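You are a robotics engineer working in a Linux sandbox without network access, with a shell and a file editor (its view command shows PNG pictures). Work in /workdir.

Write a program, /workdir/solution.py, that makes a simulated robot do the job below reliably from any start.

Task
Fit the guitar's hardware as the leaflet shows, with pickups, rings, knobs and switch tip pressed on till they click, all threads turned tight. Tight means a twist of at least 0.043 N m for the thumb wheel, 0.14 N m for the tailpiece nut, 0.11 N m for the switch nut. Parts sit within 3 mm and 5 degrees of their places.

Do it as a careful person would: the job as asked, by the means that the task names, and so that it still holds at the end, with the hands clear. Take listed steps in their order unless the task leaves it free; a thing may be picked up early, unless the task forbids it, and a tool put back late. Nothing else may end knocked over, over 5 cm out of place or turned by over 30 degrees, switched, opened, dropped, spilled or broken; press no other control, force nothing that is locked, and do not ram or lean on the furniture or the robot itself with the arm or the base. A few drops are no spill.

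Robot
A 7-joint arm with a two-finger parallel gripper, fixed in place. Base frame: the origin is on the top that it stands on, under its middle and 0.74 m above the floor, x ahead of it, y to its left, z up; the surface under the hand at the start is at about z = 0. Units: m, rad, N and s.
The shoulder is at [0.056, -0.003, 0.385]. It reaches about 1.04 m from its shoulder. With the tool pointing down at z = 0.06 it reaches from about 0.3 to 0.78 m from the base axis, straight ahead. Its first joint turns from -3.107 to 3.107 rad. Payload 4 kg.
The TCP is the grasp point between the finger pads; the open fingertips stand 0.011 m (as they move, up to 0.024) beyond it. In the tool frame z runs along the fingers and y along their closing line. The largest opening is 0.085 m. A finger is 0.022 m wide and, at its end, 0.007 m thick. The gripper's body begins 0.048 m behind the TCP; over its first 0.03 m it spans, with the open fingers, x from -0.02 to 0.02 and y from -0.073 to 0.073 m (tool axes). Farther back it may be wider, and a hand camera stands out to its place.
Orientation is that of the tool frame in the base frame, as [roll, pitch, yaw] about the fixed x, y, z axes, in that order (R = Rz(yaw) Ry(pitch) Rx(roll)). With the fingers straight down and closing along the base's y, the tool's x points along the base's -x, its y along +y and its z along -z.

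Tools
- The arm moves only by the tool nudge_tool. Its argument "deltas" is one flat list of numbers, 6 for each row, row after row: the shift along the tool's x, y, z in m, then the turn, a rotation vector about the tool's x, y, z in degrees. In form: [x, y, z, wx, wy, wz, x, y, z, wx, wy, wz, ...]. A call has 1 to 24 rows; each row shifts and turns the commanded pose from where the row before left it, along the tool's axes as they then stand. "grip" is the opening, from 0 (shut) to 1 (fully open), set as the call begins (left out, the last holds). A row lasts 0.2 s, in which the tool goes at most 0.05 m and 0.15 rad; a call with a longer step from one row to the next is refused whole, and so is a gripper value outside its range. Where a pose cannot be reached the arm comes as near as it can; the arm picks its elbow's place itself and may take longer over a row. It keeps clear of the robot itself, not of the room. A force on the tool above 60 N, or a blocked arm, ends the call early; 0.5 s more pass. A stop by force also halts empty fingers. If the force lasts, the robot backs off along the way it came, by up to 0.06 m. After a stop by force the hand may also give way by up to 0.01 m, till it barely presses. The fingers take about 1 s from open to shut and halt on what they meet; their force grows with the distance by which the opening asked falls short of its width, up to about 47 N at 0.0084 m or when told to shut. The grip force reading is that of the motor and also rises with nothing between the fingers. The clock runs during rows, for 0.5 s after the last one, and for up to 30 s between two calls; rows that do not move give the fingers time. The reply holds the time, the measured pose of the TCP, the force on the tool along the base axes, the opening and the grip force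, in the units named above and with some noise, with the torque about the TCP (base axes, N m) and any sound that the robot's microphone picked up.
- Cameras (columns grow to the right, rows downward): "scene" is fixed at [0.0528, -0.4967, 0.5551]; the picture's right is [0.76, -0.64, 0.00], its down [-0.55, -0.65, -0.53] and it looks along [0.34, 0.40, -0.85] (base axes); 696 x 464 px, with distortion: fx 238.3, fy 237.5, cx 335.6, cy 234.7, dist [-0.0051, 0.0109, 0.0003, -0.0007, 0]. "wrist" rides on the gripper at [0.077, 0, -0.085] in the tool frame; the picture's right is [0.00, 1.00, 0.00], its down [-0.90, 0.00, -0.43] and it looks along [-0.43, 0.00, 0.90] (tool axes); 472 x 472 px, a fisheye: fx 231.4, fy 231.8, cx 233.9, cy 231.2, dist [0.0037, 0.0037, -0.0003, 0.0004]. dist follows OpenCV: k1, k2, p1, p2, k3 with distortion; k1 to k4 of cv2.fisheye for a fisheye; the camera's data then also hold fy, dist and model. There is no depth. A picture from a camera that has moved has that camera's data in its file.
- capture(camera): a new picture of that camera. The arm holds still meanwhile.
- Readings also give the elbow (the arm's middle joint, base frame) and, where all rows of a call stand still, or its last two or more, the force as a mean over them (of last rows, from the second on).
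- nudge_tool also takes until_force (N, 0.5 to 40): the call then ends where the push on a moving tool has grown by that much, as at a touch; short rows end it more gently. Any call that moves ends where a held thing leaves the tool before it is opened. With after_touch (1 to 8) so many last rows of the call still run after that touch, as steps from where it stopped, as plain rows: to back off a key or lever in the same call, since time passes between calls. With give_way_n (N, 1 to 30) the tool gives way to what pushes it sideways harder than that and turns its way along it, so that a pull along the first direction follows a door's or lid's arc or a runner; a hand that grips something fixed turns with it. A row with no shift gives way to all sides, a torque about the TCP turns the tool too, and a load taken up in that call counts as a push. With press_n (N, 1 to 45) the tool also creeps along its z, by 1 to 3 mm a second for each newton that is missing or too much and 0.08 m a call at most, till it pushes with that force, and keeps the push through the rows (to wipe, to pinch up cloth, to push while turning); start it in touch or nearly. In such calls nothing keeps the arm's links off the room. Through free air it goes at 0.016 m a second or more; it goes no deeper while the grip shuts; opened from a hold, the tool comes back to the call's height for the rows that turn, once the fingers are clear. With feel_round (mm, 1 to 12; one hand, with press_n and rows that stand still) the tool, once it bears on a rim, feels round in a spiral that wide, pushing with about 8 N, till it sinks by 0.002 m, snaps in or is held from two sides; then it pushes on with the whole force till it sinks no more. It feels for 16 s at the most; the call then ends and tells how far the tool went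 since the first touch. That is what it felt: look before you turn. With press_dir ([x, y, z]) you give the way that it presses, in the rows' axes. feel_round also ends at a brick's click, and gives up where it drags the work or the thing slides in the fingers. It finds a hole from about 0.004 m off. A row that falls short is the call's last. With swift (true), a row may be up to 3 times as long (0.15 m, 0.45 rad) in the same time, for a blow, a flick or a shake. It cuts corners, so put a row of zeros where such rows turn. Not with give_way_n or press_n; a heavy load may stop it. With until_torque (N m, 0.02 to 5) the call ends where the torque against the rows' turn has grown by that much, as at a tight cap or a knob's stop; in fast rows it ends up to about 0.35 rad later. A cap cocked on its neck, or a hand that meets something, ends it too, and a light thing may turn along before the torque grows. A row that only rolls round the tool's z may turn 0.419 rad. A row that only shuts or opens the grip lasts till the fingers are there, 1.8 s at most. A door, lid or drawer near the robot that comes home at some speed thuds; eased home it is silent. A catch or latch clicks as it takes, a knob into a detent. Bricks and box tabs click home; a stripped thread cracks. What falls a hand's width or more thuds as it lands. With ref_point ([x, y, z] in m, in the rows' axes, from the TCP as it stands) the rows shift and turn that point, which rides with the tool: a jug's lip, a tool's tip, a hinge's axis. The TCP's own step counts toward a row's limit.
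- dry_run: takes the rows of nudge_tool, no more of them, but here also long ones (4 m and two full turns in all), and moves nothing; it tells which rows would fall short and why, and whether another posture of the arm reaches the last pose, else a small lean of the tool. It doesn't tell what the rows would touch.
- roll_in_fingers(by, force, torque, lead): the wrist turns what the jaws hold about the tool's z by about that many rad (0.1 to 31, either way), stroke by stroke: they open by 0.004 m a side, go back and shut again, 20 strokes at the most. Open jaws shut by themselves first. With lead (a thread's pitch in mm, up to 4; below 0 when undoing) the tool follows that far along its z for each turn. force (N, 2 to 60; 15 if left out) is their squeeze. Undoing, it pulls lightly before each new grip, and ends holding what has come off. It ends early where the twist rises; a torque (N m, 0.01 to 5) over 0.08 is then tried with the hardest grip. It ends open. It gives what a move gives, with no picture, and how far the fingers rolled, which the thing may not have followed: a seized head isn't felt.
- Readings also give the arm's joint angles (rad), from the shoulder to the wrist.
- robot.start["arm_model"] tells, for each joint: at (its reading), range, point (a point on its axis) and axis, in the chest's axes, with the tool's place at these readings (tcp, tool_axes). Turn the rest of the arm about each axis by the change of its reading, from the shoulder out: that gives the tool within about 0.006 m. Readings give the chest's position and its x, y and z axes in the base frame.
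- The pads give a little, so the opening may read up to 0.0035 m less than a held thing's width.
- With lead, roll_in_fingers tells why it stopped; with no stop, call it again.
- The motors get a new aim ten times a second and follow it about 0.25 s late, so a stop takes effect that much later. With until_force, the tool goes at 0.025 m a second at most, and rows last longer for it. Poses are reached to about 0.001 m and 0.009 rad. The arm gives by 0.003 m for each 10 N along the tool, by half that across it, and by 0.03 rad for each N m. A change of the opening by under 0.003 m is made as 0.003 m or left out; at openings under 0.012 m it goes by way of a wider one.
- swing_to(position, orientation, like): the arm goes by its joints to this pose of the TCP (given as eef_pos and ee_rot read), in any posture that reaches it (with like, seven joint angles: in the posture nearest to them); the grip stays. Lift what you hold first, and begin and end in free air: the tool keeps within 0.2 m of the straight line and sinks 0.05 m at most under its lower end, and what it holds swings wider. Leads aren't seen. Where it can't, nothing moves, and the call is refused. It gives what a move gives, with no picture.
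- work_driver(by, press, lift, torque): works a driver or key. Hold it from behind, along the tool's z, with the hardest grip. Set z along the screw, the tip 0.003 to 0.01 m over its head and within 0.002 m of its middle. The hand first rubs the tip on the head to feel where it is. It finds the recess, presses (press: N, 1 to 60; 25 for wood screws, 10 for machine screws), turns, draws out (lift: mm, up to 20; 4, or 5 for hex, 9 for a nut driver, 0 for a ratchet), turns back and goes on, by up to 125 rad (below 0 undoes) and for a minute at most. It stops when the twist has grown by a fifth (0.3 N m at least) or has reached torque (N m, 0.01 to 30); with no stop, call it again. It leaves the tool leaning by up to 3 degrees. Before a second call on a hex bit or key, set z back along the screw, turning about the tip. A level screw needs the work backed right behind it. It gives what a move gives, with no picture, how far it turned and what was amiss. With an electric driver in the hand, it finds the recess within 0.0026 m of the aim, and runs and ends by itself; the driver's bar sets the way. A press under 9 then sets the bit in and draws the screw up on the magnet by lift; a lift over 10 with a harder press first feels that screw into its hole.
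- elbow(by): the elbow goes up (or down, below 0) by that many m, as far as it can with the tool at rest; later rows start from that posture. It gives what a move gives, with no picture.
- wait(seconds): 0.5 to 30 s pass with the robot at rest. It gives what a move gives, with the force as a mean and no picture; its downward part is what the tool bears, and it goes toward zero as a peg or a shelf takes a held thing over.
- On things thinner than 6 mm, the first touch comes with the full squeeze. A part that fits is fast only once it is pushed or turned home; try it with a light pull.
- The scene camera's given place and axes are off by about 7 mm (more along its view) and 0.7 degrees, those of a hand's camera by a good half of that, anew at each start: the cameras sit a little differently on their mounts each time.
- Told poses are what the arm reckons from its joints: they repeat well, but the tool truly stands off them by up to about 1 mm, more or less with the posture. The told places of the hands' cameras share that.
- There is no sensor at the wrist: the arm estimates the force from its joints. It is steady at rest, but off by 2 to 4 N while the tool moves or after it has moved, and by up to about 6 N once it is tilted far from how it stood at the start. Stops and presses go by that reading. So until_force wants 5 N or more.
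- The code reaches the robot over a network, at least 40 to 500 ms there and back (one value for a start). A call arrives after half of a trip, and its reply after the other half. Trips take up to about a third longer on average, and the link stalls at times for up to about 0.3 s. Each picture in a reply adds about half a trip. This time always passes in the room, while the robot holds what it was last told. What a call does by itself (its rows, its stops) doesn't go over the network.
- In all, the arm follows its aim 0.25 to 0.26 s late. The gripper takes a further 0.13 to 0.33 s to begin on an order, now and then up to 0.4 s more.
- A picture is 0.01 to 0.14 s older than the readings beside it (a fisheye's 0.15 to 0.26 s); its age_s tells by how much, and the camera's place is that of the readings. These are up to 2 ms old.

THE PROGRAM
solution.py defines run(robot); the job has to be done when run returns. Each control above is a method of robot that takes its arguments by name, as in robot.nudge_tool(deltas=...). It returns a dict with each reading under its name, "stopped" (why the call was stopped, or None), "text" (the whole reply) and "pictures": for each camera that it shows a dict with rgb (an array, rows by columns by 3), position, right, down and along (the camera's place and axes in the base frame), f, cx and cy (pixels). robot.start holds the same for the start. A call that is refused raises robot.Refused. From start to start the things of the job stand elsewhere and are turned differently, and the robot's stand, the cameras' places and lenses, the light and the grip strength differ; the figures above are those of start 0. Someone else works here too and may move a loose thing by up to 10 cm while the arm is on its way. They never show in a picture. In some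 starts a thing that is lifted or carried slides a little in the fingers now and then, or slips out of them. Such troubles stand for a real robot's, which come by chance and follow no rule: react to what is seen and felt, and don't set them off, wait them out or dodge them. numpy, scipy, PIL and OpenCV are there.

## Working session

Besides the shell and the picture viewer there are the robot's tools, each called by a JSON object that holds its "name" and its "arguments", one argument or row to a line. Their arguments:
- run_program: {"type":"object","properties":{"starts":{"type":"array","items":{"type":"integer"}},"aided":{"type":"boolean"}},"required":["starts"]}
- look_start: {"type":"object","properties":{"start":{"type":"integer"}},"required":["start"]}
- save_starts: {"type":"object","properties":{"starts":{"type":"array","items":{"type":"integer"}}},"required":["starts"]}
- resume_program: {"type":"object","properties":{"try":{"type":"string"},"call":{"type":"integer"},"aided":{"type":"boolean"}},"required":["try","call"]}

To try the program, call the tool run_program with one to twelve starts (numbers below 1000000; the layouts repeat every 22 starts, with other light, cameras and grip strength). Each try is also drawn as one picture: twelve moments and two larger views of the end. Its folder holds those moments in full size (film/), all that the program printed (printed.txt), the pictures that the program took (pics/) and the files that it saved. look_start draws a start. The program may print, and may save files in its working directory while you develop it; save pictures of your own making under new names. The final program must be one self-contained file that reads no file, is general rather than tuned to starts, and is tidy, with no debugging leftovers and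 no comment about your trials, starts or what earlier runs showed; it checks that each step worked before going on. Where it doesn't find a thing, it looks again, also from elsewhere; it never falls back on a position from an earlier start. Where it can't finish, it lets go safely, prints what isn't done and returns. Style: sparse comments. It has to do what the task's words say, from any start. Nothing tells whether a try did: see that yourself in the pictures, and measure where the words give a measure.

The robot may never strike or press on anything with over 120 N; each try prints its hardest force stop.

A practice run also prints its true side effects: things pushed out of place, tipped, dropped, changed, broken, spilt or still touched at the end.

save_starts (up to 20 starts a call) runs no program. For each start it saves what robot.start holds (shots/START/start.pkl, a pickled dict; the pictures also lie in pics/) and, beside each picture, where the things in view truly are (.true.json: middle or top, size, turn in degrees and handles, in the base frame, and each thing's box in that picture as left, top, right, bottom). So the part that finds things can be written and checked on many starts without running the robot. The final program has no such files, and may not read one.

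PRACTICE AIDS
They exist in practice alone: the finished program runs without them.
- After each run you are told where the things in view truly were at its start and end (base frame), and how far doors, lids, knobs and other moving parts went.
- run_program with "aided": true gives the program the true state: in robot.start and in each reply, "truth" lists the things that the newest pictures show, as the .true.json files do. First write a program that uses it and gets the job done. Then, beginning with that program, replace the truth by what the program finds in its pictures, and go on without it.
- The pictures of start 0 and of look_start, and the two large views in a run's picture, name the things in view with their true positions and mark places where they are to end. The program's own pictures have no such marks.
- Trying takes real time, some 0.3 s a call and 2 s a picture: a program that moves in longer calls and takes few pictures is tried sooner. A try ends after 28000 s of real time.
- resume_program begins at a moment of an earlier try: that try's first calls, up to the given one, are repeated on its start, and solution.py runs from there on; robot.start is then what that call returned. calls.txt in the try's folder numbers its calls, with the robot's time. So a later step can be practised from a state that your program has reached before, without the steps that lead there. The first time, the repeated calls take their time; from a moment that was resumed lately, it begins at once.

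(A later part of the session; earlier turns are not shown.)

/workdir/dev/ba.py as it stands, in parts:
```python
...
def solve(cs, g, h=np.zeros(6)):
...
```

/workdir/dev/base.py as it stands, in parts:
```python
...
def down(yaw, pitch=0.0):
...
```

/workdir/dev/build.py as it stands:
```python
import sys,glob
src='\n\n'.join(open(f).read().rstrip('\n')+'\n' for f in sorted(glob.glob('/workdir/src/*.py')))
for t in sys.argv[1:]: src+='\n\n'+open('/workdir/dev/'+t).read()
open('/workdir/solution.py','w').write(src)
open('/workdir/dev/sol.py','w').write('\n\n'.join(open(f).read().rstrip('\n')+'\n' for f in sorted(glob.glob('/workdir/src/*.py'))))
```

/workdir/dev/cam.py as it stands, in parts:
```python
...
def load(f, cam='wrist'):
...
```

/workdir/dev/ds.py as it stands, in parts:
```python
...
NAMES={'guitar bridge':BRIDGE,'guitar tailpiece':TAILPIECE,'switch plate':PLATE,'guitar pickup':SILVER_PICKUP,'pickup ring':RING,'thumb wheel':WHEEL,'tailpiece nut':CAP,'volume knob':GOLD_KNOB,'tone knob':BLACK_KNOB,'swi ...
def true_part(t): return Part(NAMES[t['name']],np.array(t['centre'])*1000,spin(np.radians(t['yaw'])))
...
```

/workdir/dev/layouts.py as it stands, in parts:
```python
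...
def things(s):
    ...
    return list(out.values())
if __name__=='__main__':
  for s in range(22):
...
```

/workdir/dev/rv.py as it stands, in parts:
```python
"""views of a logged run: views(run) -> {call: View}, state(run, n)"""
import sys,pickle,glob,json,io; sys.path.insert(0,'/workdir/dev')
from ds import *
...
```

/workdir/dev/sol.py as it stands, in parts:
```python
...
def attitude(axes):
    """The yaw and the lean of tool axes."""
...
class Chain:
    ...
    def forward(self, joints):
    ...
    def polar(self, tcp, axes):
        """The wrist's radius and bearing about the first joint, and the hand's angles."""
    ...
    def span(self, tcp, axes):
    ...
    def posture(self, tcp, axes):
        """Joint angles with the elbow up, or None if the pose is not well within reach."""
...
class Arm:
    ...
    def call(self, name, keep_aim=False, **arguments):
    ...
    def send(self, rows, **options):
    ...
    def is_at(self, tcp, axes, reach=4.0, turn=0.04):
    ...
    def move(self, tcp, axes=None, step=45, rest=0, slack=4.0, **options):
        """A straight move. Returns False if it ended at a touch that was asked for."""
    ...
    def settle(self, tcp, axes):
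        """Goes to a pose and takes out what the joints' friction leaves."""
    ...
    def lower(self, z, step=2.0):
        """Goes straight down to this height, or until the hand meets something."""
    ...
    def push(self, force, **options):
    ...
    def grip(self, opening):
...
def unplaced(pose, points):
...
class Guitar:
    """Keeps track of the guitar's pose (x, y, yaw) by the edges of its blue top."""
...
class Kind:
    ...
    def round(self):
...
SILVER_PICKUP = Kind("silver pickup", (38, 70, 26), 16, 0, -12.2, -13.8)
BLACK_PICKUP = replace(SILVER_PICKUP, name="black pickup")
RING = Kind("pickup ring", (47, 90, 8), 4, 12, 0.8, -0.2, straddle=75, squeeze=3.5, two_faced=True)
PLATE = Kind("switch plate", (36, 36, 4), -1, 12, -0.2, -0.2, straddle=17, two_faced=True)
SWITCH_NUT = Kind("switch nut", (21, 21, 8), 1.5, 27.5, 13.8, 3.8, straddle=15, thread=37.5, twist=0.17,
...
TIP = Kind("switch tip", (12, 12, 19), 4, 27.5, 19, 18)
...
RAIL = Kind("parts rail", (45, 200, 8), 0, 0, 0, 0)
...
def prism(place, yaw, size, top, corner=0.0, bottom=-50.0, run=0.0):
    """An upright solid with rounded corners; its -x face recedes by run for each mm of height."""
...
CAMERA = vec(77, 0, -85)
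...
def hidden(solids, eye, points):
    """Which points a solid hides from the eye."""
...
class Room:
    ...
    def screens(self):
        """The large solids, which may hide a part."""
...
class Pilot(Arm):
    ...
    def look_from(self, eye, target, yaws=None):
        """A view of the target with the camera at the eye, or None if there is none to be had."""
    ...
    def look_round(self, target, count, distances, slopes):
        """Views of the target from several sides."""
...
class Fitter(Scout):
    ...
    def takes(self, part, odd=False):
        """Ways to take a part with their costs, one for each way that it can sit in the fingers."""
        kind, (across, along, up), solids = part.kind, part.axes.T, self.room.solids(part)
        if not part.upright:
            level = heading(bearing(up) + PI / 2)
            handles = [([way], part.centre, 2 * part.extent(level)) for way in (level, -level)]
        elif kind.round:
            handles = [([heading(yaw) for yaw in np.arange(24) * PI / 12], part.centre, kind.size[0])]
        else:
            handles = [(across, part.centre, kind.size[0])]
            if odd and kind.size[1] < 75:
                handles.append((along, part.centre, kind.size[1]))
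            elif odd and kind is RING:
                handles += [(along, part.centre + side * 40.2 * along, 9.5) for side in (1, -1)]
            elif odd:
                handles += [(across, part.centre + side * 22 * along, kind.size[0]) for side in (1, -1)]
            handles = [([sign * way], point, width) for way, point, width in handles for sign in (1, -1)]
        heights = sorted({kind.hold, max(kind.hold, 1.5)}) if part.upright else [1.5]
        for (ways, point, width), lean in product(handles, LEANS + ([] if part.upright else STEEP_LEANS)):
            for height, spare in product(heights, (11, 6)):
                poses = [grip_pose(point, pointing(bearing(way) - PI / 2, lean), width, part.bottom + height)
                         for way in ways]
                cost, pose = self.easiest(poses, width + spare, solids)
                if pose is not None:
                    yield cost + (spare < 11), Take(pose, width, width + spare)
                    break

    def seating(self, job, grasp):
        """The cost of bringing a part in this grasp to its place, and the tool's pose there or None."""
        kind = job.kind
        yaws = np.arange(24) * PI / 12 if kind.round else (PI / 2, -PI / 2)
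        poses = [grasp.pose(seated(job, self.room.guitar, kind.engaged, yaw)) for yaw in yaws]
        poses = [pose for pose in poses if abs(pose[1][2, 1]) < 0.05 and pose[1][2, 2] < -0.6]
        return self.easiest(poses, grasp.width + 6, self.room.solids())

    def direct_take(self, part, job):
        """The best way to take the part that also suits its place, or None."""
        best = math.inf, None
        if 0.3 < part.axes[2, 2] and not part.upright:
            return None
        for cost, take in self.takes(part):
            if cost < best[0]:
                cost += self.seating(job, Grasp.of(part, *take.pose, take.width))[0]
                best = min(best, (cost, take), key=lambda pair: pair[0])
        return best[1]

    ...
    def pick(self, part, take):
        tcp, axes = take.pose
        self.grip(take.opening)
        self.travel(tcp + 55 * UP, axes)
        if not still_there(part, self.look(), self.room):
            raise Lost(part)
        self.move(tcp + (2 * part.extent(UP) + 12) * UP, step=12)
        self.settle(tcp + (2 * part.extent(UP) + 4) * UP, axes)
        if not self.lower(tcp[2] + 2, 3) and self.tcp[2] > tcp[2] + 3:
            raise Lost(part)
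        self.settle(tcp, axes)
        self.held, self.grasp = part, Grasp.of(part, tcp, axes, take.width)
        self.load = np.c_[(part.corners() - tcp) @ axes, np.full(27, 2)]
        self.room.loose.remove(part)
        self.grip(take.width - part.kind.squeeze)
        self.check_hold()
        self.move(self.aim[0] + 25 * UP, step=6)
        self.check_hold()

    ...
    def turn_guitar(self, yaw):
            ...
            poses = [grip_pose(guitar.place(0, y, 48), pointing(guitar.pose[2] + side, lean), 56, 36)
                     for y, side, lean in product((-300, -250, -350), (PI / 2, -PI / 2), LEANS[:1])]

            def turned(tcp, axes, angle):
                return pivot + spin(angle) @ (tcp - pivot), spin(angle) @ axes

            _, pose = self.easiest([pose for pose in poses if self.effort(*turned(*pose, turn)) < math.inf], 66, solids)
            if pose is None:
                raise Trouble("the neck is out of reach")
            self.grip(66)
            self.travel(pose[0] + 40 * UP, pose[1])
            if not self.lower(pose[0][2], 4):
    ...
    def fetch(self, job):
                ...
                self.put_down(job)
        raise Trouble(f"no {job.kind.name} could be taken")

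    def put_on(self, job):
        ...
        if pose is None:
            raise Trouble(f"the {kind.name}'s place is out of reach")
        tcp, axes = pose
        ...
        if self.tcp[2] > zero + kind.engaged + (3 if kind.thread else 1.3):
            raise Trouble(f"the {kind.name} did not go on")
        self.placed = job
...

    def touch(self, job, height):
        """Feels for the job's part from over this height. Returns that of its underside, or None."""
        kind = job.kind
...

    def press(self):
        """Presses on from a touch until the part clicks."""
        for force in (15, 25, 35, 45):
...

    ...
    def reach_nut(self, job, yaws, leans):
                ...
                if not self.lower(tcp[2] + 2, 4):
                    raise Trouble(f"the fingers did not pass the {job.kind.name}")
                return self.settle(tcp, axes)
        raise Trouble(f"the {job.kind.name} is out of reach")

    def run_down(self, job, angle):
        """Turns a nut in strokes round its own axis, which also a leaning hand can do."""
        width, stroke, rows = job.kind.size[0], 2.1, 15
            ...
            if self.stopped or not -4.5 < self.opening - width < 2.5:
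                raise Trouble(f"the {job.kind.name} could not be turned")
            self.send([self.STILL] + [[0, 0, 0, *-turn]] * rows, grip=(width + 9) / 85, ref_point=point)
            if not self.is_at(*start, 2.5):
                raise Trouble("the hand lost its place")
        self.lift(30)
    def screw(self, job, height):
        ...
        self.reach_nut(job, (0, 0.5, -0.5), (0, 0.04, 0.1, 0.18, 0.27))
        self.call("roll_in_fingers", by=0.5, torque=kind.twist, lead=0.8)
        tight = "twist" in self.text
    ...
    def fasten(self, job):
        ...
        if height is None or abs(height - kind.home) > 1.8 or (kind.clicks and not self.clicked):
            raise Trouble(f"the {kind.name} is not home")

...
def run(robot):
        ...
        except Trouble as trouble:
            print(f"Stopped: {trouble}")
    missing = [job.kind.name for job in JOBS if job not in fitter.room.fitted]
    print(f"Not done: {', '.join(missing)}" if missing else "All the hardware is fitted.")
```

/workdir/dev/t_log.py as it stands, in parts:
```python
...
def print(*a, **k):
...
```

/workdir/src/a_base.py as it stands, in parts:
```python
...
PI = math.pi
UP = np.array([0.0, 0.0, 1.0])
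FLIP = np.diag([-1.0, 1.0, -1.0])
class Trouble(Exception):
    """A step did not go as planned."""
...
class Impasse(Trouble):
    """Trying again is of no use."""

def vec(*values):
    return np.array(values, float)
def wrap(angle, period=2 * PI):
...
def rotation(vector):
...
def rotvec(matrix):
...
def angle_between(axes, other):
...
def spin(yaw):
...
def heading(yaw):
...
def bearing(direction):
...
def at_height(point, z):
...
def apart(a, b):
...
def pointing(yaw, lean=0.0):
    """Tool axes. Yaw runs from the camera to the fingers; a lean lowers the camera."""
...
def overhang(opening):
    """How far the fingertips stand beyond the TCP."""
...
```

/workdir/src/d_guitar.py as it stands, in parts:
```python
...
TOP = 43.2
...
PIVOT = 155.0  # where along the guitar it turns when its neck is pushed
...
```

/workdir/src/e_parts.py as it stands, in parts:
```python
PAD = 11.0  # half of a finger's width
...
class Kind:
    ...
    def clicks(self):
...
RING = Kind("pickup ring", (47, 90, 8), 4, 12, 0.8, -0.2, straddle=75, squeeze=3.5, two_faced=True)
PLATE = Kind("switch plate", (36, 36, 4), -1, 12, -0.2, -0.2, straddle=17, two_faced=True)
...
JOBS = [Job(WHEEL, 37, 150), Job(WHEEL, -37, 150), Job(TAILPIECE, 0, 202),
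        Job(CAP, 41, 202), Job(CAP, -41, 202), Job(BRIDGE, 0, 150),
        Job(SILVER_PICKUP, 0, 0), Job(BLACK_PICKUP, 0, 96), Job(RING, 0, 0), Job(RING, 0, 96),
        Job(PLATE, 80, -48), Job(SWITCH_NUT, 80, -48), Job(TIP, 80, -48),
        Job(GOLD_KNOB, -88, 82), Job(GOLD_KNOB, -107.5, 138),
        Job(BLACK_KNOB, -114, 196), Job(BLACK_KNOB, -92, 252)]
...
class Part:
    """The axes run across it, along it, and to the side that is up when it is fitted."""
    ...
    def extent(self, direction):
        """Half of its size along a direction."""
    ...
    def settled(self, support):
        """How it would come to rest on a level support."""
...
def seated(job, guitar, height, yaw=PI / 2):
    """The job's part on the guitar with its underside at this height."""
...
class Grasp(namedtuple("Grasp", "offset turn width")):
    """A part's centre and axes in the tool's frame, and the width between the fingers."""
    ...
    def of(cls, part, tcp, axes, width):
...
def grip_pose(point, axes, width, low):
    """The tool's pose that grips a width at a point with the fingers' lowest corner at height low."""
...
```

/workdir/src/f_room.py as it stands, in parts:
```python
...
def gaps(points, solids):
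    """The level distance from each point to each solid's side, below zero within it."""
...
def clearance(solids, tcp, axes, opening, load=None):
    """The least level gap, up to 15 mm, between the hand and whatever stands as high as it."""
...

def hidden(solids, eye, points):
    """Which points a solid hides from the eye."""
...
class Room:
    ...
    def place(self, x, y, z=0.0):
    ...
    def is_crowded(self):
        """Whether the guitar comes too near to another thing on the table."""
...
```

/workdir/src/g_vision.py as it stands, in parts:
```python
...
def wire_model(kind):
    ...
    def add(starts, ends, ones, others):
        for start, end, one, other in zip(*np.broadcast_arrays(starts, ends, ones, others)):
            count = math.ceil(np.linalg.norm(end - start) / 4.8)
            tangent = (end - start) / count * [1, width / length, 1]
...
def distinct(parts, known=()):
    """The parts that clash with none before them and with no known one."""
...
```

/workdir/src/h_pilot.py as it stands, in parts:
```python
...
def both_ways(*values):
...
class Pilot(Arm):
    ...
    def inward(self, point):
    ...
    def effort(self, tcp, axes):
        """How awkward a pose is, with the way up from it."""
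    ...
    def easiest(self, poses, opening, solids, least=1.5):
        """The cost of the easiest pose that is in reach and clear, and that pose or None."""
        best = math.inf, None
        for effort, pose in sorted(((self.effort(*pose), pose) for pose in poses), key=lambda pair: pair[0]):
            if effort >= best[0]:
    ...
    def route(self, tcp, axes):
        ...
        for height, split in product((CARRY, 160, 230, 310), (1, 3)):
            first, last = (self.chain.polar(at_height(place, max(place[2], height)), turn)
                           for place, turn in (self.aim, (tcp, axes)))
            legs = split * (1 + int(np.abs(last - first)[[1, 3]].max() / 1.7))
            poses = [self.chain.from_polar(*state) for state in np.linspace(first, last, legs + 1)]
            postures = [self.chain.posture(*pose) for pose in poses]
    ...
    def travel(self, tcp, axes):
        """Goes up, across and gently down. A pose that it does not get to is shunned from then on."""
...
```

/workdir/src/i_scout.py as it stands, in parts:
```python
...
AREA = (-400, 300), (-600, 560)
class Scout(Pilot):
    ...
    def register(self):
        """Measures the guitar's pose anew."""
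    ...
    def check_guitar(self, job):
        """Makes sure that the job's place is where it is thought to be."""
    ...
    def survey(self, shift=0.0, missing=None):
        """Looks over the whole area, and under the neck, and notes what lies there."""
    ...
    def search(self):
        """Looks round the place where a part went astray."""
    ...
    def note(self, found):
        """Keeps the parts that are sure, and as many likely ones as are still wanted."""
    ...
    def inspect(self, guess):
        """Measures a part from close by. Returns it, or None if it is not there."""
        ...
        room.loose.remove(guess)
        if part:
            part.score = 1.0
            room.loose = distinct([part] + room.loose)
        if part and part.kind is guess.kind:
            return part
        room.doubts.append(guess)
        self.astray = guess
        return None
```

```bash
cd /workdir; python - <<'E'
def sub(f,a,b,n=1):
    s=open(f).read(); assert s.count(a)>=1,(f,a); open(f,'w').write(s.replace(a,b,n))
sub('src/i_scout.py','''        if part:
            part.score = 1.0
            room.loose = distinct([part] + room.loose)
        if part and part.kind is guess.kind:
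            return part
        room.doubts.append(guess)
        self.astray = guess
        return None
''','''        if part and part.kind is guess.kind:
            part.score = 1.0
            room.loose = distinct([part] + room.loose)
            return part
        room.doubts.append(guess)
        self.note(filter(None, [part]))
        self.astray = guess
        return None
''')
E
cat > src/j_fitter.py <<'E'
LEANS = both_ways(0.04, 0.1, 0.18, 0.27, 0.36, 0.45)
STEEP_LEANS = [0.55, -0.55, 0.65, -0.65, 0.75, -0.75, -0.87, -1.0]
Take = namedtuple("Take", "pose grasp opening")


class Carrier(Scout):
    """Takes parts, sets them down, and turns the guitar where its neck covers them."""

    held = grasp = None

    def read(self, reply, keep_aim=False):
        super().read(reply, keep_aim)
        self.check_hold()

    def check_hold(self):
        if self.held and not (self.squeeze > 5 and -4.5 < self.opening - self.grasp.width < 2.5):
            self.astray = replace(self.held, centre=self.tcp + self.axes @ self.grasp.offset,
                                  axes=self.axes @ self.grasp.turn, tumbled=True)
            self.held = self.load = None
            raise Trouble(f"the {self.astray.kind.name} left the fingers")

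    def way_out(self, part):
        """The lift and then the shift that bring a part out from under anything, or None."""
        solids, corners = self.room.solids(part), part.corners()
        roofs = solids[(solids[:, 6] > part.centre[2]) & (gaps(corners, solids).min(0) < 3)]
        lift = min(32, roofs[:, 6].min(initial=999) - corners[:, 2].max() - 5)
        solids = solids[solids[:, 7] > part.bottom + lift - 2]
        for distance in (0, 12, 24, 40):
            shifts = [distance * heading(side) for side in np.arange(12) * PI / 6]
            room, shift = max(((gaps(corners + shift, solids).min(), shift) for shift in shifts), key=first)
            if room > 3:
                return lift * UP, shift
        return None

    def takes(self, part, odd=False):
        """Ways to take a part with their costs, one for each way that it can sit in the fingers."""
        kind, solids, way_out = part.kind, self.room.solids(part), self.way_out(part)
        if way_out is None:
            return
        heights = sorted({kind.hold, max(kind.hold, 1.5)}) if part.upright else [1.5]
        leans = LEANS + (STEEP_LEANS if odd or not part.upright else [])
        for (ways, point, width, gripped), lean in product(handles(part, odd), leans):
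            for height, spare in product(heights, (11, 6)):
                opening = min(85, 2 * part.extent(ways[0]) + spare)
                poses = [grip_pose(point, pointing(bearing(way) - PI / 2, lean), width, part.bottom + height)
                         for way in ways]
                cost, pose = self.easiest(poses, opening, solids)
                if pose is not None:
                    cost += (spare < 11) + np.linalg.norm(way_out[1]) / 12 + apart(point, part.centre) / 12
                    yield cost, Take(pose, Grasp.of(gripped, *pose, width), opening)
                    break

    def seating(self, job, grasp):
        """The cost of bringing a part in this grasp to its place, and the tool's pose there or None."""
        kind = job.kind
        yaws = np.arange(24) * PI / 12 if kind.round else (PI / 2, -PI / 2)
        poses = [grasp.pose(seated(job, self.room.guitar, kind.engaged, yaw)) for yaw in yaws]
        poses = [pose for pose in poses if abs(pose[1][2, 1]) < 0.05 and pose[1][2, 2] < -0.6]
        return self.easiest(poses, grasp.width + 6, self.room.solids())

    def direct_take(self, part, job):
        """The best way to take the part that also suits its place, or None."""
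        best = math.inf, None
        if part.upright or (part.kind.round and abs(part.axes[2, 2]) < 0.1):
            for cost, take in self.takes(part):
                if cost < best[0]:
                    best = min(best, (cost + self.seating(job, take.grasp)[0], take), key=first)
        return best[1]

    def any_take(self, part):
        """The best way to take the part so as to set it down again, or None."""
        return min(((cost + set_downs(part.kind, take.grasp)[0][0], take) for cost, take in self.takes(part, True)),
                   key=first, default=(0, None))[1]

    def pick(self, part, take):
        (tcp, axes), (lift, shift) = take.pose, self.way_out(part)
        over = tcp + (2 * part.extent(UP) + 5) * UP
        self.grip(take.opening)
        self.travel(over, axes)
        self.settle(over, axes)
        self.room.loose.remove(part)
        self.astray = part
        if not self.lower(tcp[2] + 2, 3) and self.tcp[2] > tcp[2] + 3:
            self.shunned.append(take.pose)
            raise Trouble(f"the fingers did not pass the {part.kind.name}")
        self.settle(tcp, axes)
        self.grip(take.grasp.width - part.kind.squeeze)
        if self.squeeze < 5 or not -4.5 < self.opening - take.grasp.width < 2.5:
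            self.shunned.append(take.pose)
            raise Trouble(f"the fingers missed the {part.kind.name}")
        self.held, self.grasp, self.astray = part, take.grasp, None
        self.load = np.c_[(part.corners() - tcp) @ axes, np.full(27, 2)]
        self.move(self.aim[0] + lift, step=6)
        if shift.any() and not self.move(self.aim[0] + shift, step=4, until_force=10):
            raise Trouble(f"something is in the {part.kind.name}'s way")

    def release(self, spare=6):
        self.held = self.load = None
        self.grip(self.grasp.width + spare)
        self.lift(35)

    def free_spots(self, solids):
        """Places on the bare table with room round them, the handiest first."""
        (left, right), (front, back) = AREA
        spots = vec(*(self.room.place(x, y) for x, y in
                      product(range(left + 50, right - 50, 20), range(front + 50, back - 50, 20))))
        room = gaps(spots, solids).min(1) - max(self.held.kind.size) / 2
        radius = np.linalg.norm((spots - self.chain.shoulder)[:, :2], axis=1)
        cost = np.abs(radius - 450) + 0.5 * np.linalg.norm(spots - self.tcp, axis=1) - 4 * np.minimum(room, 60)
        return spots[np.argsort(cost)][room[np.argsort(cost)] > 22]

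    def put_down(self, job=None):
        """Sets the held part on the table as upright as it can, if possible where it suits the job."""
        kind, solids, home = self.held.kind, self.room.solids(), self.room.turned(0)
        spots, options = self.free_spots(np.vstack([solids, home.neck()]))[:60:10], []
        for (_, lean), height in product(set_downs(kind, self.grasp), (0, 4)):
            for spot, turn in product(spots, both_ways(0.5, 1, 1.5, 2, 2.5)):
                part = Part(kind, spot, pointing(self.inward(spot) + turn, lean) @ self.grasp.turn)
                part.centre = spot + (part.extent(UP) + height) * UP
                cost, pose = self.easiest([self.grasp.pose(part)], self.grasp.width + 10, solids, 6)
                if pose is not None:
                    options.append((cost, pose, replace(part.settled(0), tumbled=self.held.tumbled)))
            if options:
                break
        else:
            raise Trouble(f"there is no room to set the {kind.name} down")
        options.sort(key=first)
        _, (tcp, axes), part = next((option for option in options if job and self.direct_take(option[2], job)), options[0])
        self.travel(tcp + 25 * UP, axes)
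        self.lower(tcp[2] - 0.5)
        self.room.loose.append(part)
        self.release(10)

    def push_neck(self, turn):
        """Eases the neck aside with a finger on either side of it."""
        guitar, neck = self.room.guitar, self.room.neck()
        pivot, goal = guitar.place(0, PIVOT), self.room.turned(guitar.pose[2] + turn - self.room.frame[2])
        solids = np.array([solid for solid in self.room.solids() if tuple(solid) not in neck[:-1]])

        def turned(tcp, axes):
            return pivot + spin(turn) @ (tcp - pivot), spin(turn) @ axes

        poses = [grip_pose(guitar.place(0, y, 48), pointing(guitar.pose[2] + side, lean), 56, 36)
                 for y, side, lean in product((-300, -250, -350, -200), (PI / 2, -PI / 2), both_ways(0.1))]
        _, pose = self.easiest([pose for pose in poses if self.easiest([turned(*pose)], 66, solids)[1]], 66, solids)
        if pose is None:
            raise Trouble("the neck is out of reach")
        self.grip(66)
        self.travel(pose[0] + 35 * UP, pose[1])
        if self.lower(pose[0][2], 4):
            self.grip(42)
            self.move(*turned(*pose), step=3, rest=2, slack=30)
            self.aim = self.tcp, self.axes
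            self.grip(66)
            guitar.pose = goal.guitar.pose
        self.lift(50)
        self.register()

    def turn_guitar(self, turn):
        """Turns the guitar by this much from how it lay at first."""
        for _ in range(4):
            lack = wrap(self.room.frame[2] + turn - self.room.guitar.pose[2])
            if abs(lack) < 0.015:
                return
            self.push_neck(lack + math.copysign(0.012, lack))

    def free_turns(self, way):
        """The turns to one side that the things round the guitar leave room for."""
        return list(takewhile(lambda turn: not self.room.turned(turn).is_crowded(), way * np.arange(0.03, 0.28, 0.03)))

    def uncover(self, part):
        """Turns the guitar just so far that the fingers can get at the part. Returns whether it did."""
        room, best = self.room, (math.inf, None)
        for turn in [0.0] + self.free_turns(1) + self.free_turns(-1):
            self.room = room.turned(turn)
            cost = min((cost for cost, _ in self.takes(part, True)), default=math.inf)
            best = min(best, (cost + 8 * abs(turn), turn), key=first)
        self.room = room
        if best[1] is None or abs(room.frame[2] + best[1] - room.guitar.pose[2]) < 0.02:
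            return False
        self.turn_guitar(best[1])
        return True

    def candidates(self, kind, passed):
        """Yields the parts of a kind that were not passed over, and looks farther afield when there is none."""
        for shift, way in ((None, 0), (80, 0), (0, 1), (80, -1), (40, 0)):
            if shift is not None:
                passed.clear()
                self.turn_guitar(max(self.free_turns(way)[:6], key=abs, default=0) if way else 0)
                self.survey(shift, kind)
            for _ in range(10):
                if self.astray:
                    self.search()
                parts = [part for part in self.room.loose if part.kind is kind and part not in passed]
                if not parts:
                    break
                yield min(parts, key=lambda part: (part.tumbled and part.bottom < 30, apart(part.centre, self.tcp)))

    def fetch(self, job):
        passed = []
        for part in self.candidates(job.kind, passed):
            if self.any_take(part) is None:
                self.uncover(part)
            part = self.inspect(part)
            if part is None:
                continue
            take = self.direct_take(part, job)
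            if take:
                return self.pick(part, take)
            take = self.any_take(part)
            if take:
                self.pick(part, take)
                self.put_down(job)
                self.turn_guitar(0)
            elif not self.uncover(part):
                passed.append(part)
        raise Impasse(f"no {job.kind.name} could be taken")


class Fitter(Carrier):
    """Fits the parts in the leaflet's order."""

    placed = None  # the part that is thought to lie on the job's place

    def put_on(self, job):
        kind = job.kind
        _, pose = self.seating(job, self.grasp)
        if pose is None:
            raise Trouble(f"the {kind.name}'s place is out of reach")
        (tcp, axes), solids = pose, self.room.solids()
        zero = tcp[2] - kind.engaged
        goal = next((height for height in np.arange(kind.rest, kind.engaged, 0.5) if
                     clearance(solids, at_height(tcp, zero + height), axes, self.grasp.width + 6) > 1), kind.engaged)
        self.travel(at_height(tcp, zero + 42), axes)
        self.placed, self.clicked = self.held if kind.home < kind.rest else None, False
        over = zero + (30 if kind is PLATE else kind.catch + 3)
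        if self.lower(over, 4):
            self.settle(at_height(tcp, over), axes)
        for reach in (3, 6, None):
            self.lower(zero + goal - (1.5 if goal == kind.rest else 0))
            if self.tcp[2] < zero + goal + 1.3 or reach is None:
                break
            self.push(8, feel_round=reach)
        if self.tcp[2] > zero + kind.engaged + (3 if kind.thread else 1.3):
            raise Trouble(f"the {kind.name} did not go on")
        self.placed = self.held
        self.release()

    def touch(self, job, height):
        """Feels for the job's part from over this height. Returns that of its underside, or None."""
        kind = job.kind
        top = self.room.guitar.place(job.x, job.y, TOP + kind.home + kind.size[2])
        yaws = np.arange(24) * PI / 12 if kind.round else (PI / 2, -PI / 2) if kind is RING else (0, PI, PI / 2, -PI / 2)
        poses = [(top - axes @ vec(PAD * np.sign(lean), 0, overhang(kind.straddle)), axes)
                 for lean in LEANS for axes in (pointing(self.room.guitar.pose[2] + yaw, lean) for yaw in yaws)]
        _, pose = self.easiest(poses, kind.straddle, self.room.solids(), 0.5)
        if pose is None:
            raise Trouble(f"the {kind.name}'s place is out of reach")
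        (tcp, axes), zero = pose, pose[0][2] - kind.home
        self.grip(kind.straddle)
        self.travel(at_height(tcp, zero + max(height + 12, 32 - kind.size[2])), axes)
        if self.lower(zero + height + 4, 4):
            self.settle(at_height(tcp, zero + height + 4), axes)
            self.lower(tcp[2] - 4.5)
        return self.tcp[2] - zero if self.tcp[2] > tcp[2] - 2.7 else None

    def press(self):
        """Presses on from a touch until the part clicks."""
        for force in (15, 25, 35, 45):
            if not self.clicked:
                self.push(force)
        for _ in range(3):
            if not self.clicked and self.force[2] < 53:
                self.send([[*(-self.axes[2] / 1000), 0, 0, 0], self.STILL])

    def reach_nut(self, job, yaws, leans):
        """Sets the open fingers round a nut at the first yaw, leaning so that they can pass all of them."""
        nut, solids = seated(job, self.room.guitar, job.kind.home), self.room.solids()
        width = job.kind.size[0]
        for lean in leans:
            poses = [grip_pose(nut.centre, pointing(self.inward(nut.centre) + yaw, lean), width,
                               nut.bottom + job.kind.hold) for yaw in yaws]
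            if all(self.easiest([pose], width + 9, solids)[1] for pose in poses):
                tcp, axes = poses[0]
                self.grip(width + 9)
                self.travel(tcp + 30 * UP, axes)
                if not self.lower(tcp[2] + 2, 4):
                    raise Trouble(f"the fingers did not pass the {job.kind.name}")
                return self.settle(tcp, axes)
        raise Trouble(f"the {job.kind.name} is out of reach")

    def run_down(self, job, angle):
        """Turns a nut in strokes round its own axis, which also a leaning hand can do."""
        width, stroke, rows = job.kind.size[0], 2.1, 15
        self.reach_nut(job, (stroke / 2, 0, -stroke / 2), (0, 0.18, 0.27, 0.36))
        centre = seated(job, self.room.guitar, job.kind.home).centre
        point = (self.axes.T @ (centre - self.tcp) / 1000).tolist()
        turn = np.degrees(-self.axes[2] * stroke / rows)
        start = self.tcp, self.axes
        for _ in range(math.ceil(angle / stroke)):
            self.send([self.STILL] + [[0, 0, 0, *turn]] * rows, grip=(width - 9) / 85, ref_point=point)
            if self.stopped or not -4.5 < self.opening - width < 2.5:
                raise Trouble(f"the {job.kind.name} could not be turned")
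            self.send([self.STILL] + [[0, 0, 0, *-turn]] * rows, grip=(width + 9) / 85, ref_point=point)
            if not self.is_at(*start, 2.5):
                raise Trouble("the hand lost its place")
        self.lift(30)

    def screw(self, job, height):
        """Turns a nut until it sinks no more. Returns its height."""
        kind = job.kind
        for _ in range(6):
            self.lift(10)
            before = height
            self.run_down(job, max(6, kind.thread * (height - kind.home) / (kind.rest - kind.home)))
            height = self.touch(job, before)
            if height is None or before - height < 0.35:
                break
        return height

    def tighten(self, job):
        """Turns a nut that is down until the wrist feels the twist that makes it tight."""
        for yaw in (0, 0.5, -0.4, 0.9, 0.25, -0.8):
            self.lift(10)
            self.reach_nut(job, (yaw, yaw - 0.5), (0, 0.04, 0.1, 0.18, 0.27, 0.36))
            self.call("roll_in_fingers", by=0.5, torque=job.kind.twist, lead=0.8)
            tight = "twist" in self.text
            self.grip(job.kind.size[0] + 9)
            if tight:
                return
        raise Trouble(f"the {job.kind.name} is not tight")

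    def fasten(self, job):
        """Makes a part that was put on fast, and checks that it is home."""
        kind = job.kind
        height = self.touch(job, kind.catch)
        if height is not None and kind.rest + 1.5 < height < kind.catch + 3 and not kind.thread:
            self.push(12)
            self.lift(10)
            height = self.touch(job, height)
        if height is None or height > kind.rest + 3:
            self.astray, self.placed = replace(seated(job, self.room.guitar, kind.rest), tumbled=True), None
            raise Trouble(f"the {kind.name} is not on its place")
        if kind.thread:
            height = self.screw(job, height)
        elif kind.clicks:
            self.press()
            self.lift(20)
            height = self.touch(job, height)
        if height is None or abs(height - kind.home) > 1.8 or (kind.clicks and not self.clicked):
            self.doubt_side(job)
            raise Trouble(f"the {kind.name} is not home")
        if kind.thread:
            self.tighten(job)
        self.lift(30)

    def doubt_side(self, job):
        """A part that fell, and that looks the same from both sides, may be on upside down."""
        if job.kind.two_faced and self.placed.tumbled:
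            part = seated(job, self.room.guitar, job.kind.rest)
            self.room.loose.append(replace(part, axes=part.axes @ FLIP, tumbled=True))
            self.placed = None

    def fit(self, job):
        self.check_guitar(job)
        if self.placed is None:
            self.fetch(job)
            self.put_on(job)
            self.check_guitar(job)
        self.fasten(job)
        self.placed = self.astray = None
        self.room.fitted.append(job)
        self.room.guitar.cavities = [y for y in self.room.guitar.cavities if (0, y) != job[1:]]

    def free_hand(self):
        if not self.held:
            self.grip(self.opening + 8)
        self.lift(40)
        if self.held:
            self.placed = None
            self.put_down()

    def insist(self, step, *arguments):
        """Does a step, and after a trouble frees the hand and does it again."""
        for attempt in range(10):
            try:
                if attempt:
                    self.free_hand()
                return step(*arguments)
            except Impasse:
                raise
            except Trouble as trouble:
                print(f"Trying again: {trouble}")
        raise Impasse("a step failed every time")

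    def work(self):
        self.insist(self.calibrate)
        self.insist(self.survey)
        for job in JOBS:
            self.insist(self.fit, job)
            self.insist(self.turn_guitar, 0)

    def withdraw(self):
        self.free_hand()
        if self.room.guitar:
            self.turn_guitar(0)
        self.travel(at_height(self.chain.shoulder + 270 * heading(-0.7), 340), pointing(PI - 0.7))
        self.grip(85)


def run(robot):
    fitter = Fitter(robot)
    for step in (fitter.work, lambda: fitter.insist(fitter.withdraw)):
        try:
            step()
        except Trouble as trouble:
            print(f"Stopped: {trouble}")
    missing = [job.kind.name for job in JOBS if job not in fitter.room.fitted]
    print(f"Not done: {', '.join(missing)}" if missing else "All the hardware is fitted.")
E
cat >> src/e_parts.py <<'E'


def handles(part, odd):
    """How the fingers may close on a part: their directions, the point, the width, and the part once gripped."""
    kind, (across, along, up) = part.kind, part.axes.T
    if kind.round and part.flat:
        yield [heading(yaw) for yaw in np.arange(24) * PI / 12], part.centre, kind.size[0], part
        return
    if kind.round:
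        lines = [(heading(bearing(up) + PI / 2), kind.size[0], 0)]
    else:
        lines = [(across, kind.size[0], 0)]
        if odd:
            lines += [(across, kind.size[0], 22), (across, kind.size[0], -22), (along, kind.size[1], 0), (up, kind.size[2], 0)]
    for (axis, width, offset), sign in product(lines, (1, -1)):
        if abs(axis[2]) < 0.6 and width < 75:
            way = heading(bearing(axis))
            gripped = replace(part, axes=rotation(np.cross(way, UP) * -math.asin(axis[2])) @ part.axes)
            yield [sign * way], part.centre + offset * along, width, gripped


def set_downs(kind, grasp):
    """The leans at which to set a held part down with their costs, those that leave it upright first."""
    options = []
    for lean in np.arange(-1.05, 0.86, 0.05):
        part = Part(kind, np.zeros(3), pointing(0, lean) @ grasp.turn)
        rest = part.settled(0)
        options.append((8 * (1 - rest.axes[2, 2]) + 7 * angle_between(part.axes, rest.axes) + abs(lean), lean))
    return sorted(options)
E
python - <<'E'
def sub(f,a,b,n=1):
    s=open(f).read(); assert s.count(a)>=1,(f,a); open(f,'w').write(s.replace(a,b,n))
sub('/workdir/src/a_base.py','def vec(','def first(items):\n    return items[0]\n\n\ndef vec(')
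import glob
for f in glob.glob('/workdir/src/*.py'):
    s=open(f).read(); open(f,'w').write(s.replace('key=lambda pair: pair[0]','key=first'))
sub('/workdir/src/h_pilot.py','first, last = (self','start, end = (self'); sub('/workdir/src/h_pilot.py','last - first','end - start'); sub('/workdir/src/h_pilot.py','(first, last,','(start, end,')
E
grep -n "first" src/*.py | grep -v "key=first\|best_first" ; python dev/build.py
```

```text
src/a_base.py:33:def first(items):
src/b_arm.py:26:        """The wrist's radius and bearing about the first joint, and the hand's angles."""
src/e_parts.py:166:    """The leans at which to set a held part down with their costs, those that leave it upright first."""
src/f_room.py:73:    """What stands on the table, as far as it is known. The table's frame is where the guitar lay at first."""
src/f_room.py:126:        """The room as it would be with the guitar turned by this much from how it lay at first."""
src/j_fitter.py:103:        """Places on the bare table with room round them, the handiest first."""
src/j_fitter.py:160:        """Turns the guitar by this much from how it lay at first."""
src/j_fitter.py:277:        """Sets the open fingers round a nut at the first yaw, leaning so that they can pass all of them."""
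```

```bash
cd /workdir; cat > dev/reg_plan.py <<'E'
"""planning-only regression over the layouts"""
import sys,time; sys.path.insert(0,'/workdir/dev')
from rv import *
from layouts import things
import sol
ref=fitter('026_start2',0).room
class R: 
    class Refused(Exception): pass
class Fake(Fitter):
    def __init__(s,n):
        r=R(); r.start=pickle.load(open(f'/workdir/shots/{n}/start.pkl','rb')); super().__init__(r); s.out=[]
        T=things(n); room=s.room
        plate=[t for t in T if t['name']=='switch plate'][0]
        yaw=PI/4 if n==20 else 0.
        pose=vec(412,20,yaw) if n==20 else vec(303,round((plate['centre'][1]*1000+256-21)/50)*50+21,0)
        room.guitar=Guitar(pose); room.frame=pose
        room.walls=[prism(room.place(0,AREA[1][0]-530),pose[2],(3000,1000),2000)]
        room.stand_ups=[(*placed(pose,unplaced(ref.frame,vec(a[0],a[1],0)))[:2],a[2]+yaw,*a[3:]) for a in ref.stand_ups]
        room.rail=Part(RAIL,room.place(-135,-231,4),spin(yaw)); k=0
        for t in T:
            if t['name'] not in NAMES: continue
            p=true_part(t)
            if t['tilt']>5:
                off=unplaced(pose,p.centre); side=bearing(vec(off[0]+135,wrap(off[1]+206,50),0))+yaw
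                p.axes=rotation(np.radians(t['tilt'])*heading(side+PI/2)) if p.kind is not TIP else spin(np.radians(t['yaw']))@rotation([0,PI/2,0])
            if p.kind is SILVER_PICKUP:
                if k: p.kind=BLACK_PICKUP
                k+=1
            room.loose.append(p)
    def go(s,tcp,axes):
        s.tcp,s.axes=np.array(tcp),axes; s.aim=s.tcp,axes; q=s.chain.posture(tcp,axes)
        if q is not None: s.joints=q
    def move(s,tcp,axes=None,**k): s.go(tcp,s.aim[1] if axes is None else axes); return True
    def swing(s,tcp,axes,j): s.go(tcp,axes)
    def settle(s,tcp,axes): s.go(tcp,axes)
    def lift(s,h): s.go(s.tcp+h*UP,s.axes)
    def grip(s,w): s.opening=max(w,s.want or 0); s.squeeze=30
    want=None
    def look(s): 
        v=R(); v.place=s.tcp+s.axes@CAMERA; return v
    def register(s): pass
    def check_guitar(s,job): assert s.look_from(s.room.guitar.place(45,90,300),s.room.guitar.place(45,90))
    def survey(s,*a): raise Impasse('survey')
    def inspect(s,g):
        s.grip(85); V=s.look_round(g.centre,3,(175,215,270),(0.33,0.55,0.8))
        n=sum(not hidden(s.room.screens(),v.place,g.centre[None])[0] for v in V)
        if n<3: s.out.append('views%d/%d'%(n,len(V)))
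        return g
    def pick(s,part,take):
        sh=np.linalg.norm(s.way_out(part)[1]); l=np.degrees(attitude(take.pose[1])[1])
        if sh or abs(l)>27 or apart(take.pose[0]+take.pose[1][:,2]*20,part.centre)>18 or take.grasp.width!=part.kind.size[0]: s.out.append('pick(l%.0f sh%.0f w%.0f)'%(l,sh,take.grasp.width))
        g=s.grip; s.grip=lambda w: setattr(s,'opening',max(w,take.grasp.width)); s.squeeze=30
        try: super().pick(part,take)
        finally: del s.grip
    def put_down(s,job=None): super().put_down(job); s.out.append('down(%.0f)'%np.degrees(s.room.loose[-1].tilt))
    def push_neck(s,turn):
        if abs(s.room.guitar.pose[2]+turn-s.room.frame[2])>.02: s.out.append('turn%.0f'%np.degrees(s.room.guitar.pose[2]+turn-s.room.frame[2]))
        super().push_neck(turn)
    def fasten(s,job):
        s.touch(job,job.kind.catch); s.lift(20)
        if job.kind.thread:
            s.reach_nut(job,(1.05,0,-1.05),(0,.18,.27,.36)); s.lift(30)
            for yaw in (0,.5,-.4,.9,.25,-.8): s.reach_nut(job,(yaw,yaw-.5),(0,.04,.1,.18,.27,.36)); s.lift(30)
if __name__=='__main__':
  for n in map(int,sys.argv[1:]):
    t=time.time(); f=Fake(n); res=[]
    for job in JOBS:
        f.out=[]
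        if any(p.kind is job.kind for p in f.room.loose):
            try: f.fit(job); f.turn_guitar(0)
            except Trouble as e: f.out.append('FAIL '+str(e)); f.held=f.load=f.placed=None; f.lift(60)
        if job not in f.room.fitted: f.room.fitted.append(job)
        if f.out: res.append(job.kind.name+': '+' '.join(f.out))
    print(n,'%.0fs'%(time.time()-t),' | '.join(res),flush=True)
E
(python dev/reg_plan.py 0 1 2 3 4 5 6 7 8 9 10 > tmp/p1.txt 2>&1 & python dev/reg_plan.py 11 12 13 14 15 16 17 18 19 20 21 > tmp/p2.txt 2>&1; wait); cat tmp/p1.txt tmp/p2.txt | cut -c1-400
```

```text
0 23s pickup ring: turn-14 | switch nut: down(0)
1 29s black knob: turn-6
2 20s pickup ring: turn-14
3 20s thumb wheel: down(0) | silver pickup: pick(l15 sh0 w70) down(0) | pickup ring: turn-11
4 18s thumb wheel: down(0)
5 12s black pickup: FAIL survey
6 23s thumb wheel: pick(l37 sh0 w19) down(0) | pickup ring: turn13 | switch tip: pick(l43 sh0 w12)
7 19s thumb wheel: down(0) | pickup ring: turn11
8 22s gold knob: turn8 | black knob: turn8
9 21s pickup ring: turn-9 | switch tip: down(0)
10 22s pickup ring: turn-6 | switch tip: down(0) | black knob: pick(l-15 sh12 w25) down(0)
11 22s pickup ring: turn-11 | switch tip: down(0)
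12 26s pickup ring: turn11 | switch tip: down(90) pick(l-43 sh0 w12)
13 28s pickup ring: turn-6 | black knob: turn-6
14 19s pickup ring: turn-13 | switch tip: down(0)
15 22s pickup ring: turn-11
16 21s pickup ring: turn-13 | switch tip: pick(l37 sh0 w12)
17 21s pickup ring: turn-4
18 21s thumb wheel: down(0) | pickup ring: turn11 | switch tip: pick(l32 sh0 w12) down(0)
19 23s thumb wheel: down(0) | silver pickup: pick(l15 sh0 w70) down(0) | pickup ring: turn-13 | gold knob: turn-11
20 16s thumb wheel: down(0) | silver pickup: pick(l15 sh0 w70) down(0) | black knob: turn-8
21 18s bridge: pick(l6 sh0 w14) down(0) | switch tip: down(0)
```

```bash
cd /workdir; cat > tmp/l5.py <<'E'
import sys; sys.path.insert(0,'/workdir/dev')
from reg_plan import *
f=Fake(5); p=[p for p in f.room.loose if p.kind is BLACK_PICKUP][0]; print(p.centre,np.degrees(bearing(p.axes[:,0])),f.way_out(p))
S=f.room.solids(p)
for ways,pt,w,g in handles(p,True):
    row=[]
    for lean in (-1,-.87,-.75,-.65,-.55,-.45,-.3,0,.3,.45,.55,.65,.75):
        pose=grip_pose(pt,pointing(bearing(ways[0])-PI/2,lean),w,16)
        e=f.effort(*pose)
        if e<99: row.append('%.2f:%.0f%s'%(lean,clearance(S,*pose,w+6),'' if f.chain.posture(*pose) is not None else 'x'))
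    print(round(np.degrees(bearing(ways[0]))),pt,w,row)
for s in range(22):
    print(s,[(round(t['centre'][0]*1000),round(t['centre'][1]*1000)) for t in things(s) if t['name'] in NAMES and t['centre'][0]<.2 and -.22<t['centre'][1]<.31 and abs(t['centre'][0]-.168)>.013],end='; ')
E
python tmp/l5.py; ls runs/026_start5/film | head -3
```

```text
[154. 129.  13.] 47.0 (array([ 0.,  0., 32.]), array([12.,  0.,  0.]))
47 [154. 129.  13.] 38 ['-1.00:-16x', '-0.87:5x', '-0.75:3x', '0.65:-67', '0.75:-74']
-133 [154. 129.  13.] 38 ['-1.00:-77x', '-0.87:-75x', '-0.75:-74x', '-0.65:-67x', '0.75:-18']
47 [137.91 144.    13.  ] 38 ['-1.00:-8x', '-0.87:-11x', '0.55:-73', '0.65:-76', '0.75:-76']
-133 [137.91 144.    13.  ] 38 ['-1.00:-77x', '-0.87:-75x', '-0.75:-76x', '-0.65:-76x', '-0.55:-73x']
47 [170.09 114.    13.  ] 38 ['-1.00:-31x', '-0.87:15x', '-0.75:15x', '-0.65:15x', '0.75:-64']
-133 [170.09 114.    13.  ] 38 ['-1.00:-71x', '-0.87:-64x', '-0.75:-64x', '0.65:-25', '0.75:-33']
137 [154. 129.  13.] 70 []
-43 [154. 129.  13.] 70 ['0.45:-20', '0.55:-16', '0.65:-12', '0.75:-9']
0 []; 1 [(106, -218)]; 2 []; 3 [(41, 271)]; 4 []; 5 [(154, 129)]; 6 [(154, -144), (-48, -213)]; 7 []; 8 []; 9 []; 10 []; 11 []; 12 []; 13 []; 14 []; 15 [(7, -207)]; 16 []; 17 []; 18 [(154, -192), (90, -208)]; 19 [(78, 267)]; 20 [(50, 258)]; 21 []; 00_0s.png
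01_109s.png
02_276s.png
```

View /workdir/shots/5/pics/000_scene.png

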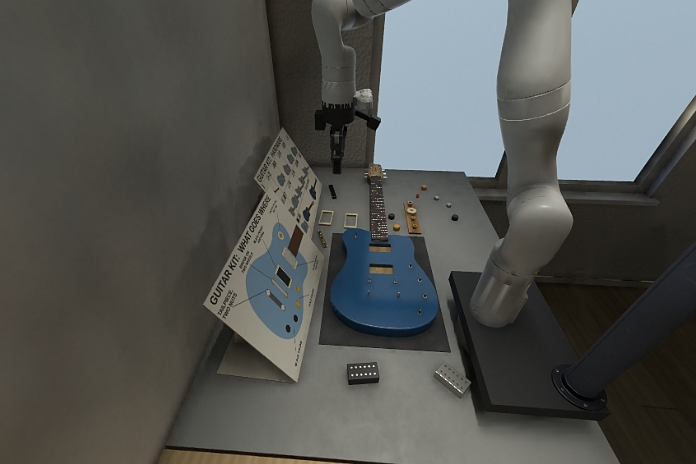

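```bash
cd /workdir; cat >> tmp/l5.py <<'E'
print()
def ik(c,tcp,axes):
    _,az,_,roll,_=c.polar(tcp,axes); j=vec(az,.3,0,1.9,0,.95,roll)
    for _ in range(60):
        place,turn,points,h=c.forward(j); e=np.r_[tcp-place,300*rotvec(axes@turn.T)]
        J=np.r_[np.cross(h,place-points).T,300*h.T]; J[:,2]=0
        st=J.T@np.linalg.solve(J@J.T+10*np.eye(6),e); j=j+st*min(1,.5/np.abs(st).max())
    return j,np.linalg.norm(e),roll
for pt in (p.centre,p.centre-22*p.axes[:,1],p.centre-12*p.axes[:,1]):
  for lean in (-.65,-.75):
    pose=grip_pose(pt,pointing(bearing(p.axes[:,0])-PI/2,lean),38,16)
    for z in (pose[0][2],125): print(pt,lean,z.__round__(),*ik(f.chain,at_height(pose[0],z),pose[1]),f.chain.span(at_height(pose[0],z),pose[1]).round(),clearance(S,*pose,49).round())
E
python tmp/l5.py | tail -12
```

```text
[154. 129.  13.] -0.65 41 [-0.02  1.12  0.    2.49 -1.47  0.42  3.98] 4.941058173535278e-13 2.4092248933006477 257.0 0.0
[154. 129.  13.] -0.65 125 [-0.02  0.8   0.    2.55 -0.96  0.51  3.42] 8.588631667007047e-13 2.4092248933006477 238.0 0.0
[154. 129.  13.] -0.75 40 [-0.09  1.16  0.    2.4  -1.14  0.48  3.72] 8.584581689482759e-13 2.478285342727707 283.0 2.0
[154. 129.  13.] -0.75 125 [-0.09  0.86  0.    2.48 -0.82  0.6   3.35] 1.9349030713842948e-13 2.478285342727707 260.0 2.0
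[170.09 114.    13.  ] -0.65 41 [-0.08  1.1   0.    2.44 -1.23  0.41  3.78] 6.193332350881582e-13 2.467181619493851 272.0 15.0
[170.09 114.    13.  ] -0.65 125 [-0.08  0.78  0.    2.5  -0.81  0.55  3.31] 5.102039168119957e-13 2.467181619493851 254.0 15.0
[170.09 114.    13.  ] -0.75 40 [-0.14  1.14  0.    2.35 -0.95  0.5   3.56] 4.3480186266116475e-13 2.5275253692205837 300.0 15.0
[170.09 114.    13.  ] -0.75 125 [-0.14  0.85  0.    2.42 -0.7   0.65  3.26] 3.059827884129312e-13 2.5275253692205837 277.0 15.0
[162.78 120.82  13.  ] -0.65 41 [-0.06  1.11  0.    2.46 -1.34  0.41  3.87] 5.143562453809184e-13 2.441817848924117 265.0 9.0
[162.78 120.82  13.  ] -0.65 125 [-0.06  0.79  0.    2.52 -0.87  0.53  3.36] 6.646618099079871e-13 2.441817848924117 247.0 9.0
[162.78 120.82  13.  ] -0.75 40 [-0.12  1.15  0.    2.38 -1.03  0.49  3.63] 6.764927862228069e-13 2.505951478904117 292.0 11.0
[162.78 120.82  13.  ] -0.75 125 [-0.12  0.85  0.    2.45 -0.75  0.63  3.3 ] 2.9476131692388485e-13 2.505951478904117 269.0 11.0
```

```bash
cd /workdir; cat > dev/ed.py <<'E'
def sub(f,a,b,n=1):
    f='/workdir/'+f; s=open(f).read(); assert s.count(a)>=1,(f,a); open(f,'w').write(s.replace(a,b,n))
def between(f,a,b,new):
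    f='/workdir/'+f; s=open(f).read(); i=s.index(a); j=s.index(b,i) if b else len(s); open(f,'w').write(s[:i]+new+s[j:])
E
python - <<'E'
import sys; sys.path.insert(0,'dev')
from ed import *
between('src/e_parts.py','def handles(part, odd):','def set_downs','''def handles(part, odd):
    """How the fingers may close on a part: cost, directions, point, width, and the part as they turn it."""
    kind, (across, along, up) = part.kind, part.axes.T
    if kind.round and part.flat:
        yield 0, [heading(yaw) for yaw in np.arange(24) * PI / 12], part.centre, kind.size[0], part
        return
    lines = [(0, heading(bearing(up) + PI / 2) if kind.round else across, kind.size[0], 0, 0)]
    if odd and not kind.round:
        lines += [(0, along, kind.size[1], 0, 0), (0, up, kind.size[2], 0, 0)]
        lines += [(cost, across, kind.size[0], sign * offset, sign * skew)
                  for cost, offset, skew in ((2, 22, 0), (3, 0, 0.4)) for sign in (1, -1)]
    for (cost, axis, width, offset, skew), sign in product(lines, (1, -1)):
        if abs(axis[2]) < 0.6 and width < 75:
            turn = spin(skew) @ rotation(heading(bearing(axis) + PI / 2) * math.asin(axis[2]))
            yield cost, [sign * turn @ axis], part.centre + offset * along, width, replace(part, axes=turn @ part.axes)


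''')
between('src/j_fitter.py','    def way_out(self','    def seating(','''    def takes(self, part, odd=False):
        """Ways to take a part with their costs, one for each way that it can sit in the fingers."""
        kind, solids = part.kind, self.room.solids(part)
        heights = sorted({kind.hold, max(kind.hold, 1.5)}) if part.upright else [1.5]
        for extra, ways, point, width, gripped in handles(part, odd):
            lift, shift = way_out(gripped, solids)
            if shift is None:
                continue
            for lean in LEANS + (STEEP_LEANS if odd or not part.upright else []):
                for height, spare in product(heights, (11, 6)):
                    opening = min(85, 2 * part.extent(ways[0]) + spare)
                    poses = [grip_pose(point, pointing(bearing(way) - PI / 2, lean), width, part.bottom + height)
                             for way in ways]
                    cost, pose = self.easiest(poses, opening, solids)
                    if pose is not None:
                        cost += extra + (spare < 11) + np.linalg.norm(shift) / 12
                        yield cost, Take(pose, Grasp.of(gripped, *pose, width), opening, lift, shift)
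                        break

''')
sub('src/j_fitter.py','"pose grasp opening"','"pose grasp opening lift shift"')
sub('src/j_fitter.py',"(tcp, axes), (lift, shift) = take.pose, self.way_out(part)","tcp, axes = take.pose")
between('src/j_fitter.py',"        self.load = np.c_[(part.corners()","            raise Trouble(f\"something is in the {part",'''        self.load = np.c_[Part(part.kind, *take.grasp[:2]).corners(), np.full(27, 2)]
        self.move(self.aim[0] + take.lift * UP, step=6)
        if take.shift.any() and not self.move(self.aim[0] + take.shift, step=4, until_force=10):
''')
sub('src/f_room.py','def hidden(','''def way_out(part, solids):
    """The lift and then the shift, or None, that bring a part out from under anything."""
    corners = part.corners()
    roofs = solids[(solids[:, 6] > part.centre[2]) & (gaps(corners, solids).min(0) < 3)]
    lift = min(32, roofs[:, 6].min(initial=999) - corners[:, 2].max() - 5)
    solids = solids[solids[:, 7] > part.bottom + lift - 2]
    for distance in (0, 12, 24, 40):
        shifts = [distance * heading(side) for side in np.arange(12) * PI / 6]
        room, shift = max(((gaps(corners + shift, solids).min(), shift) for shift in shifts), key=first)
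        if room > 3:
            return lift, shift
    return lift, None


def hidden(''')
sub('dev/reg_plan.py',"s.way_out(part)[1]","take.shift")
E
python dev/build.py; python dev/reg_plan.py 5 0 19 21
```

```text
5 11s black pickup: pick(l37 sh12 w38) down(0)
0 28s pickup ring: turn-14 | switch nut: down(0)
19 27s thumb wheel: down(0) | silver pickup: pick(l15 sh0 w70) down(0) | pickup ring: turn-13 | gold knob: turn-11
21 21s bridge: down(0) | switch tip: down(0)
```

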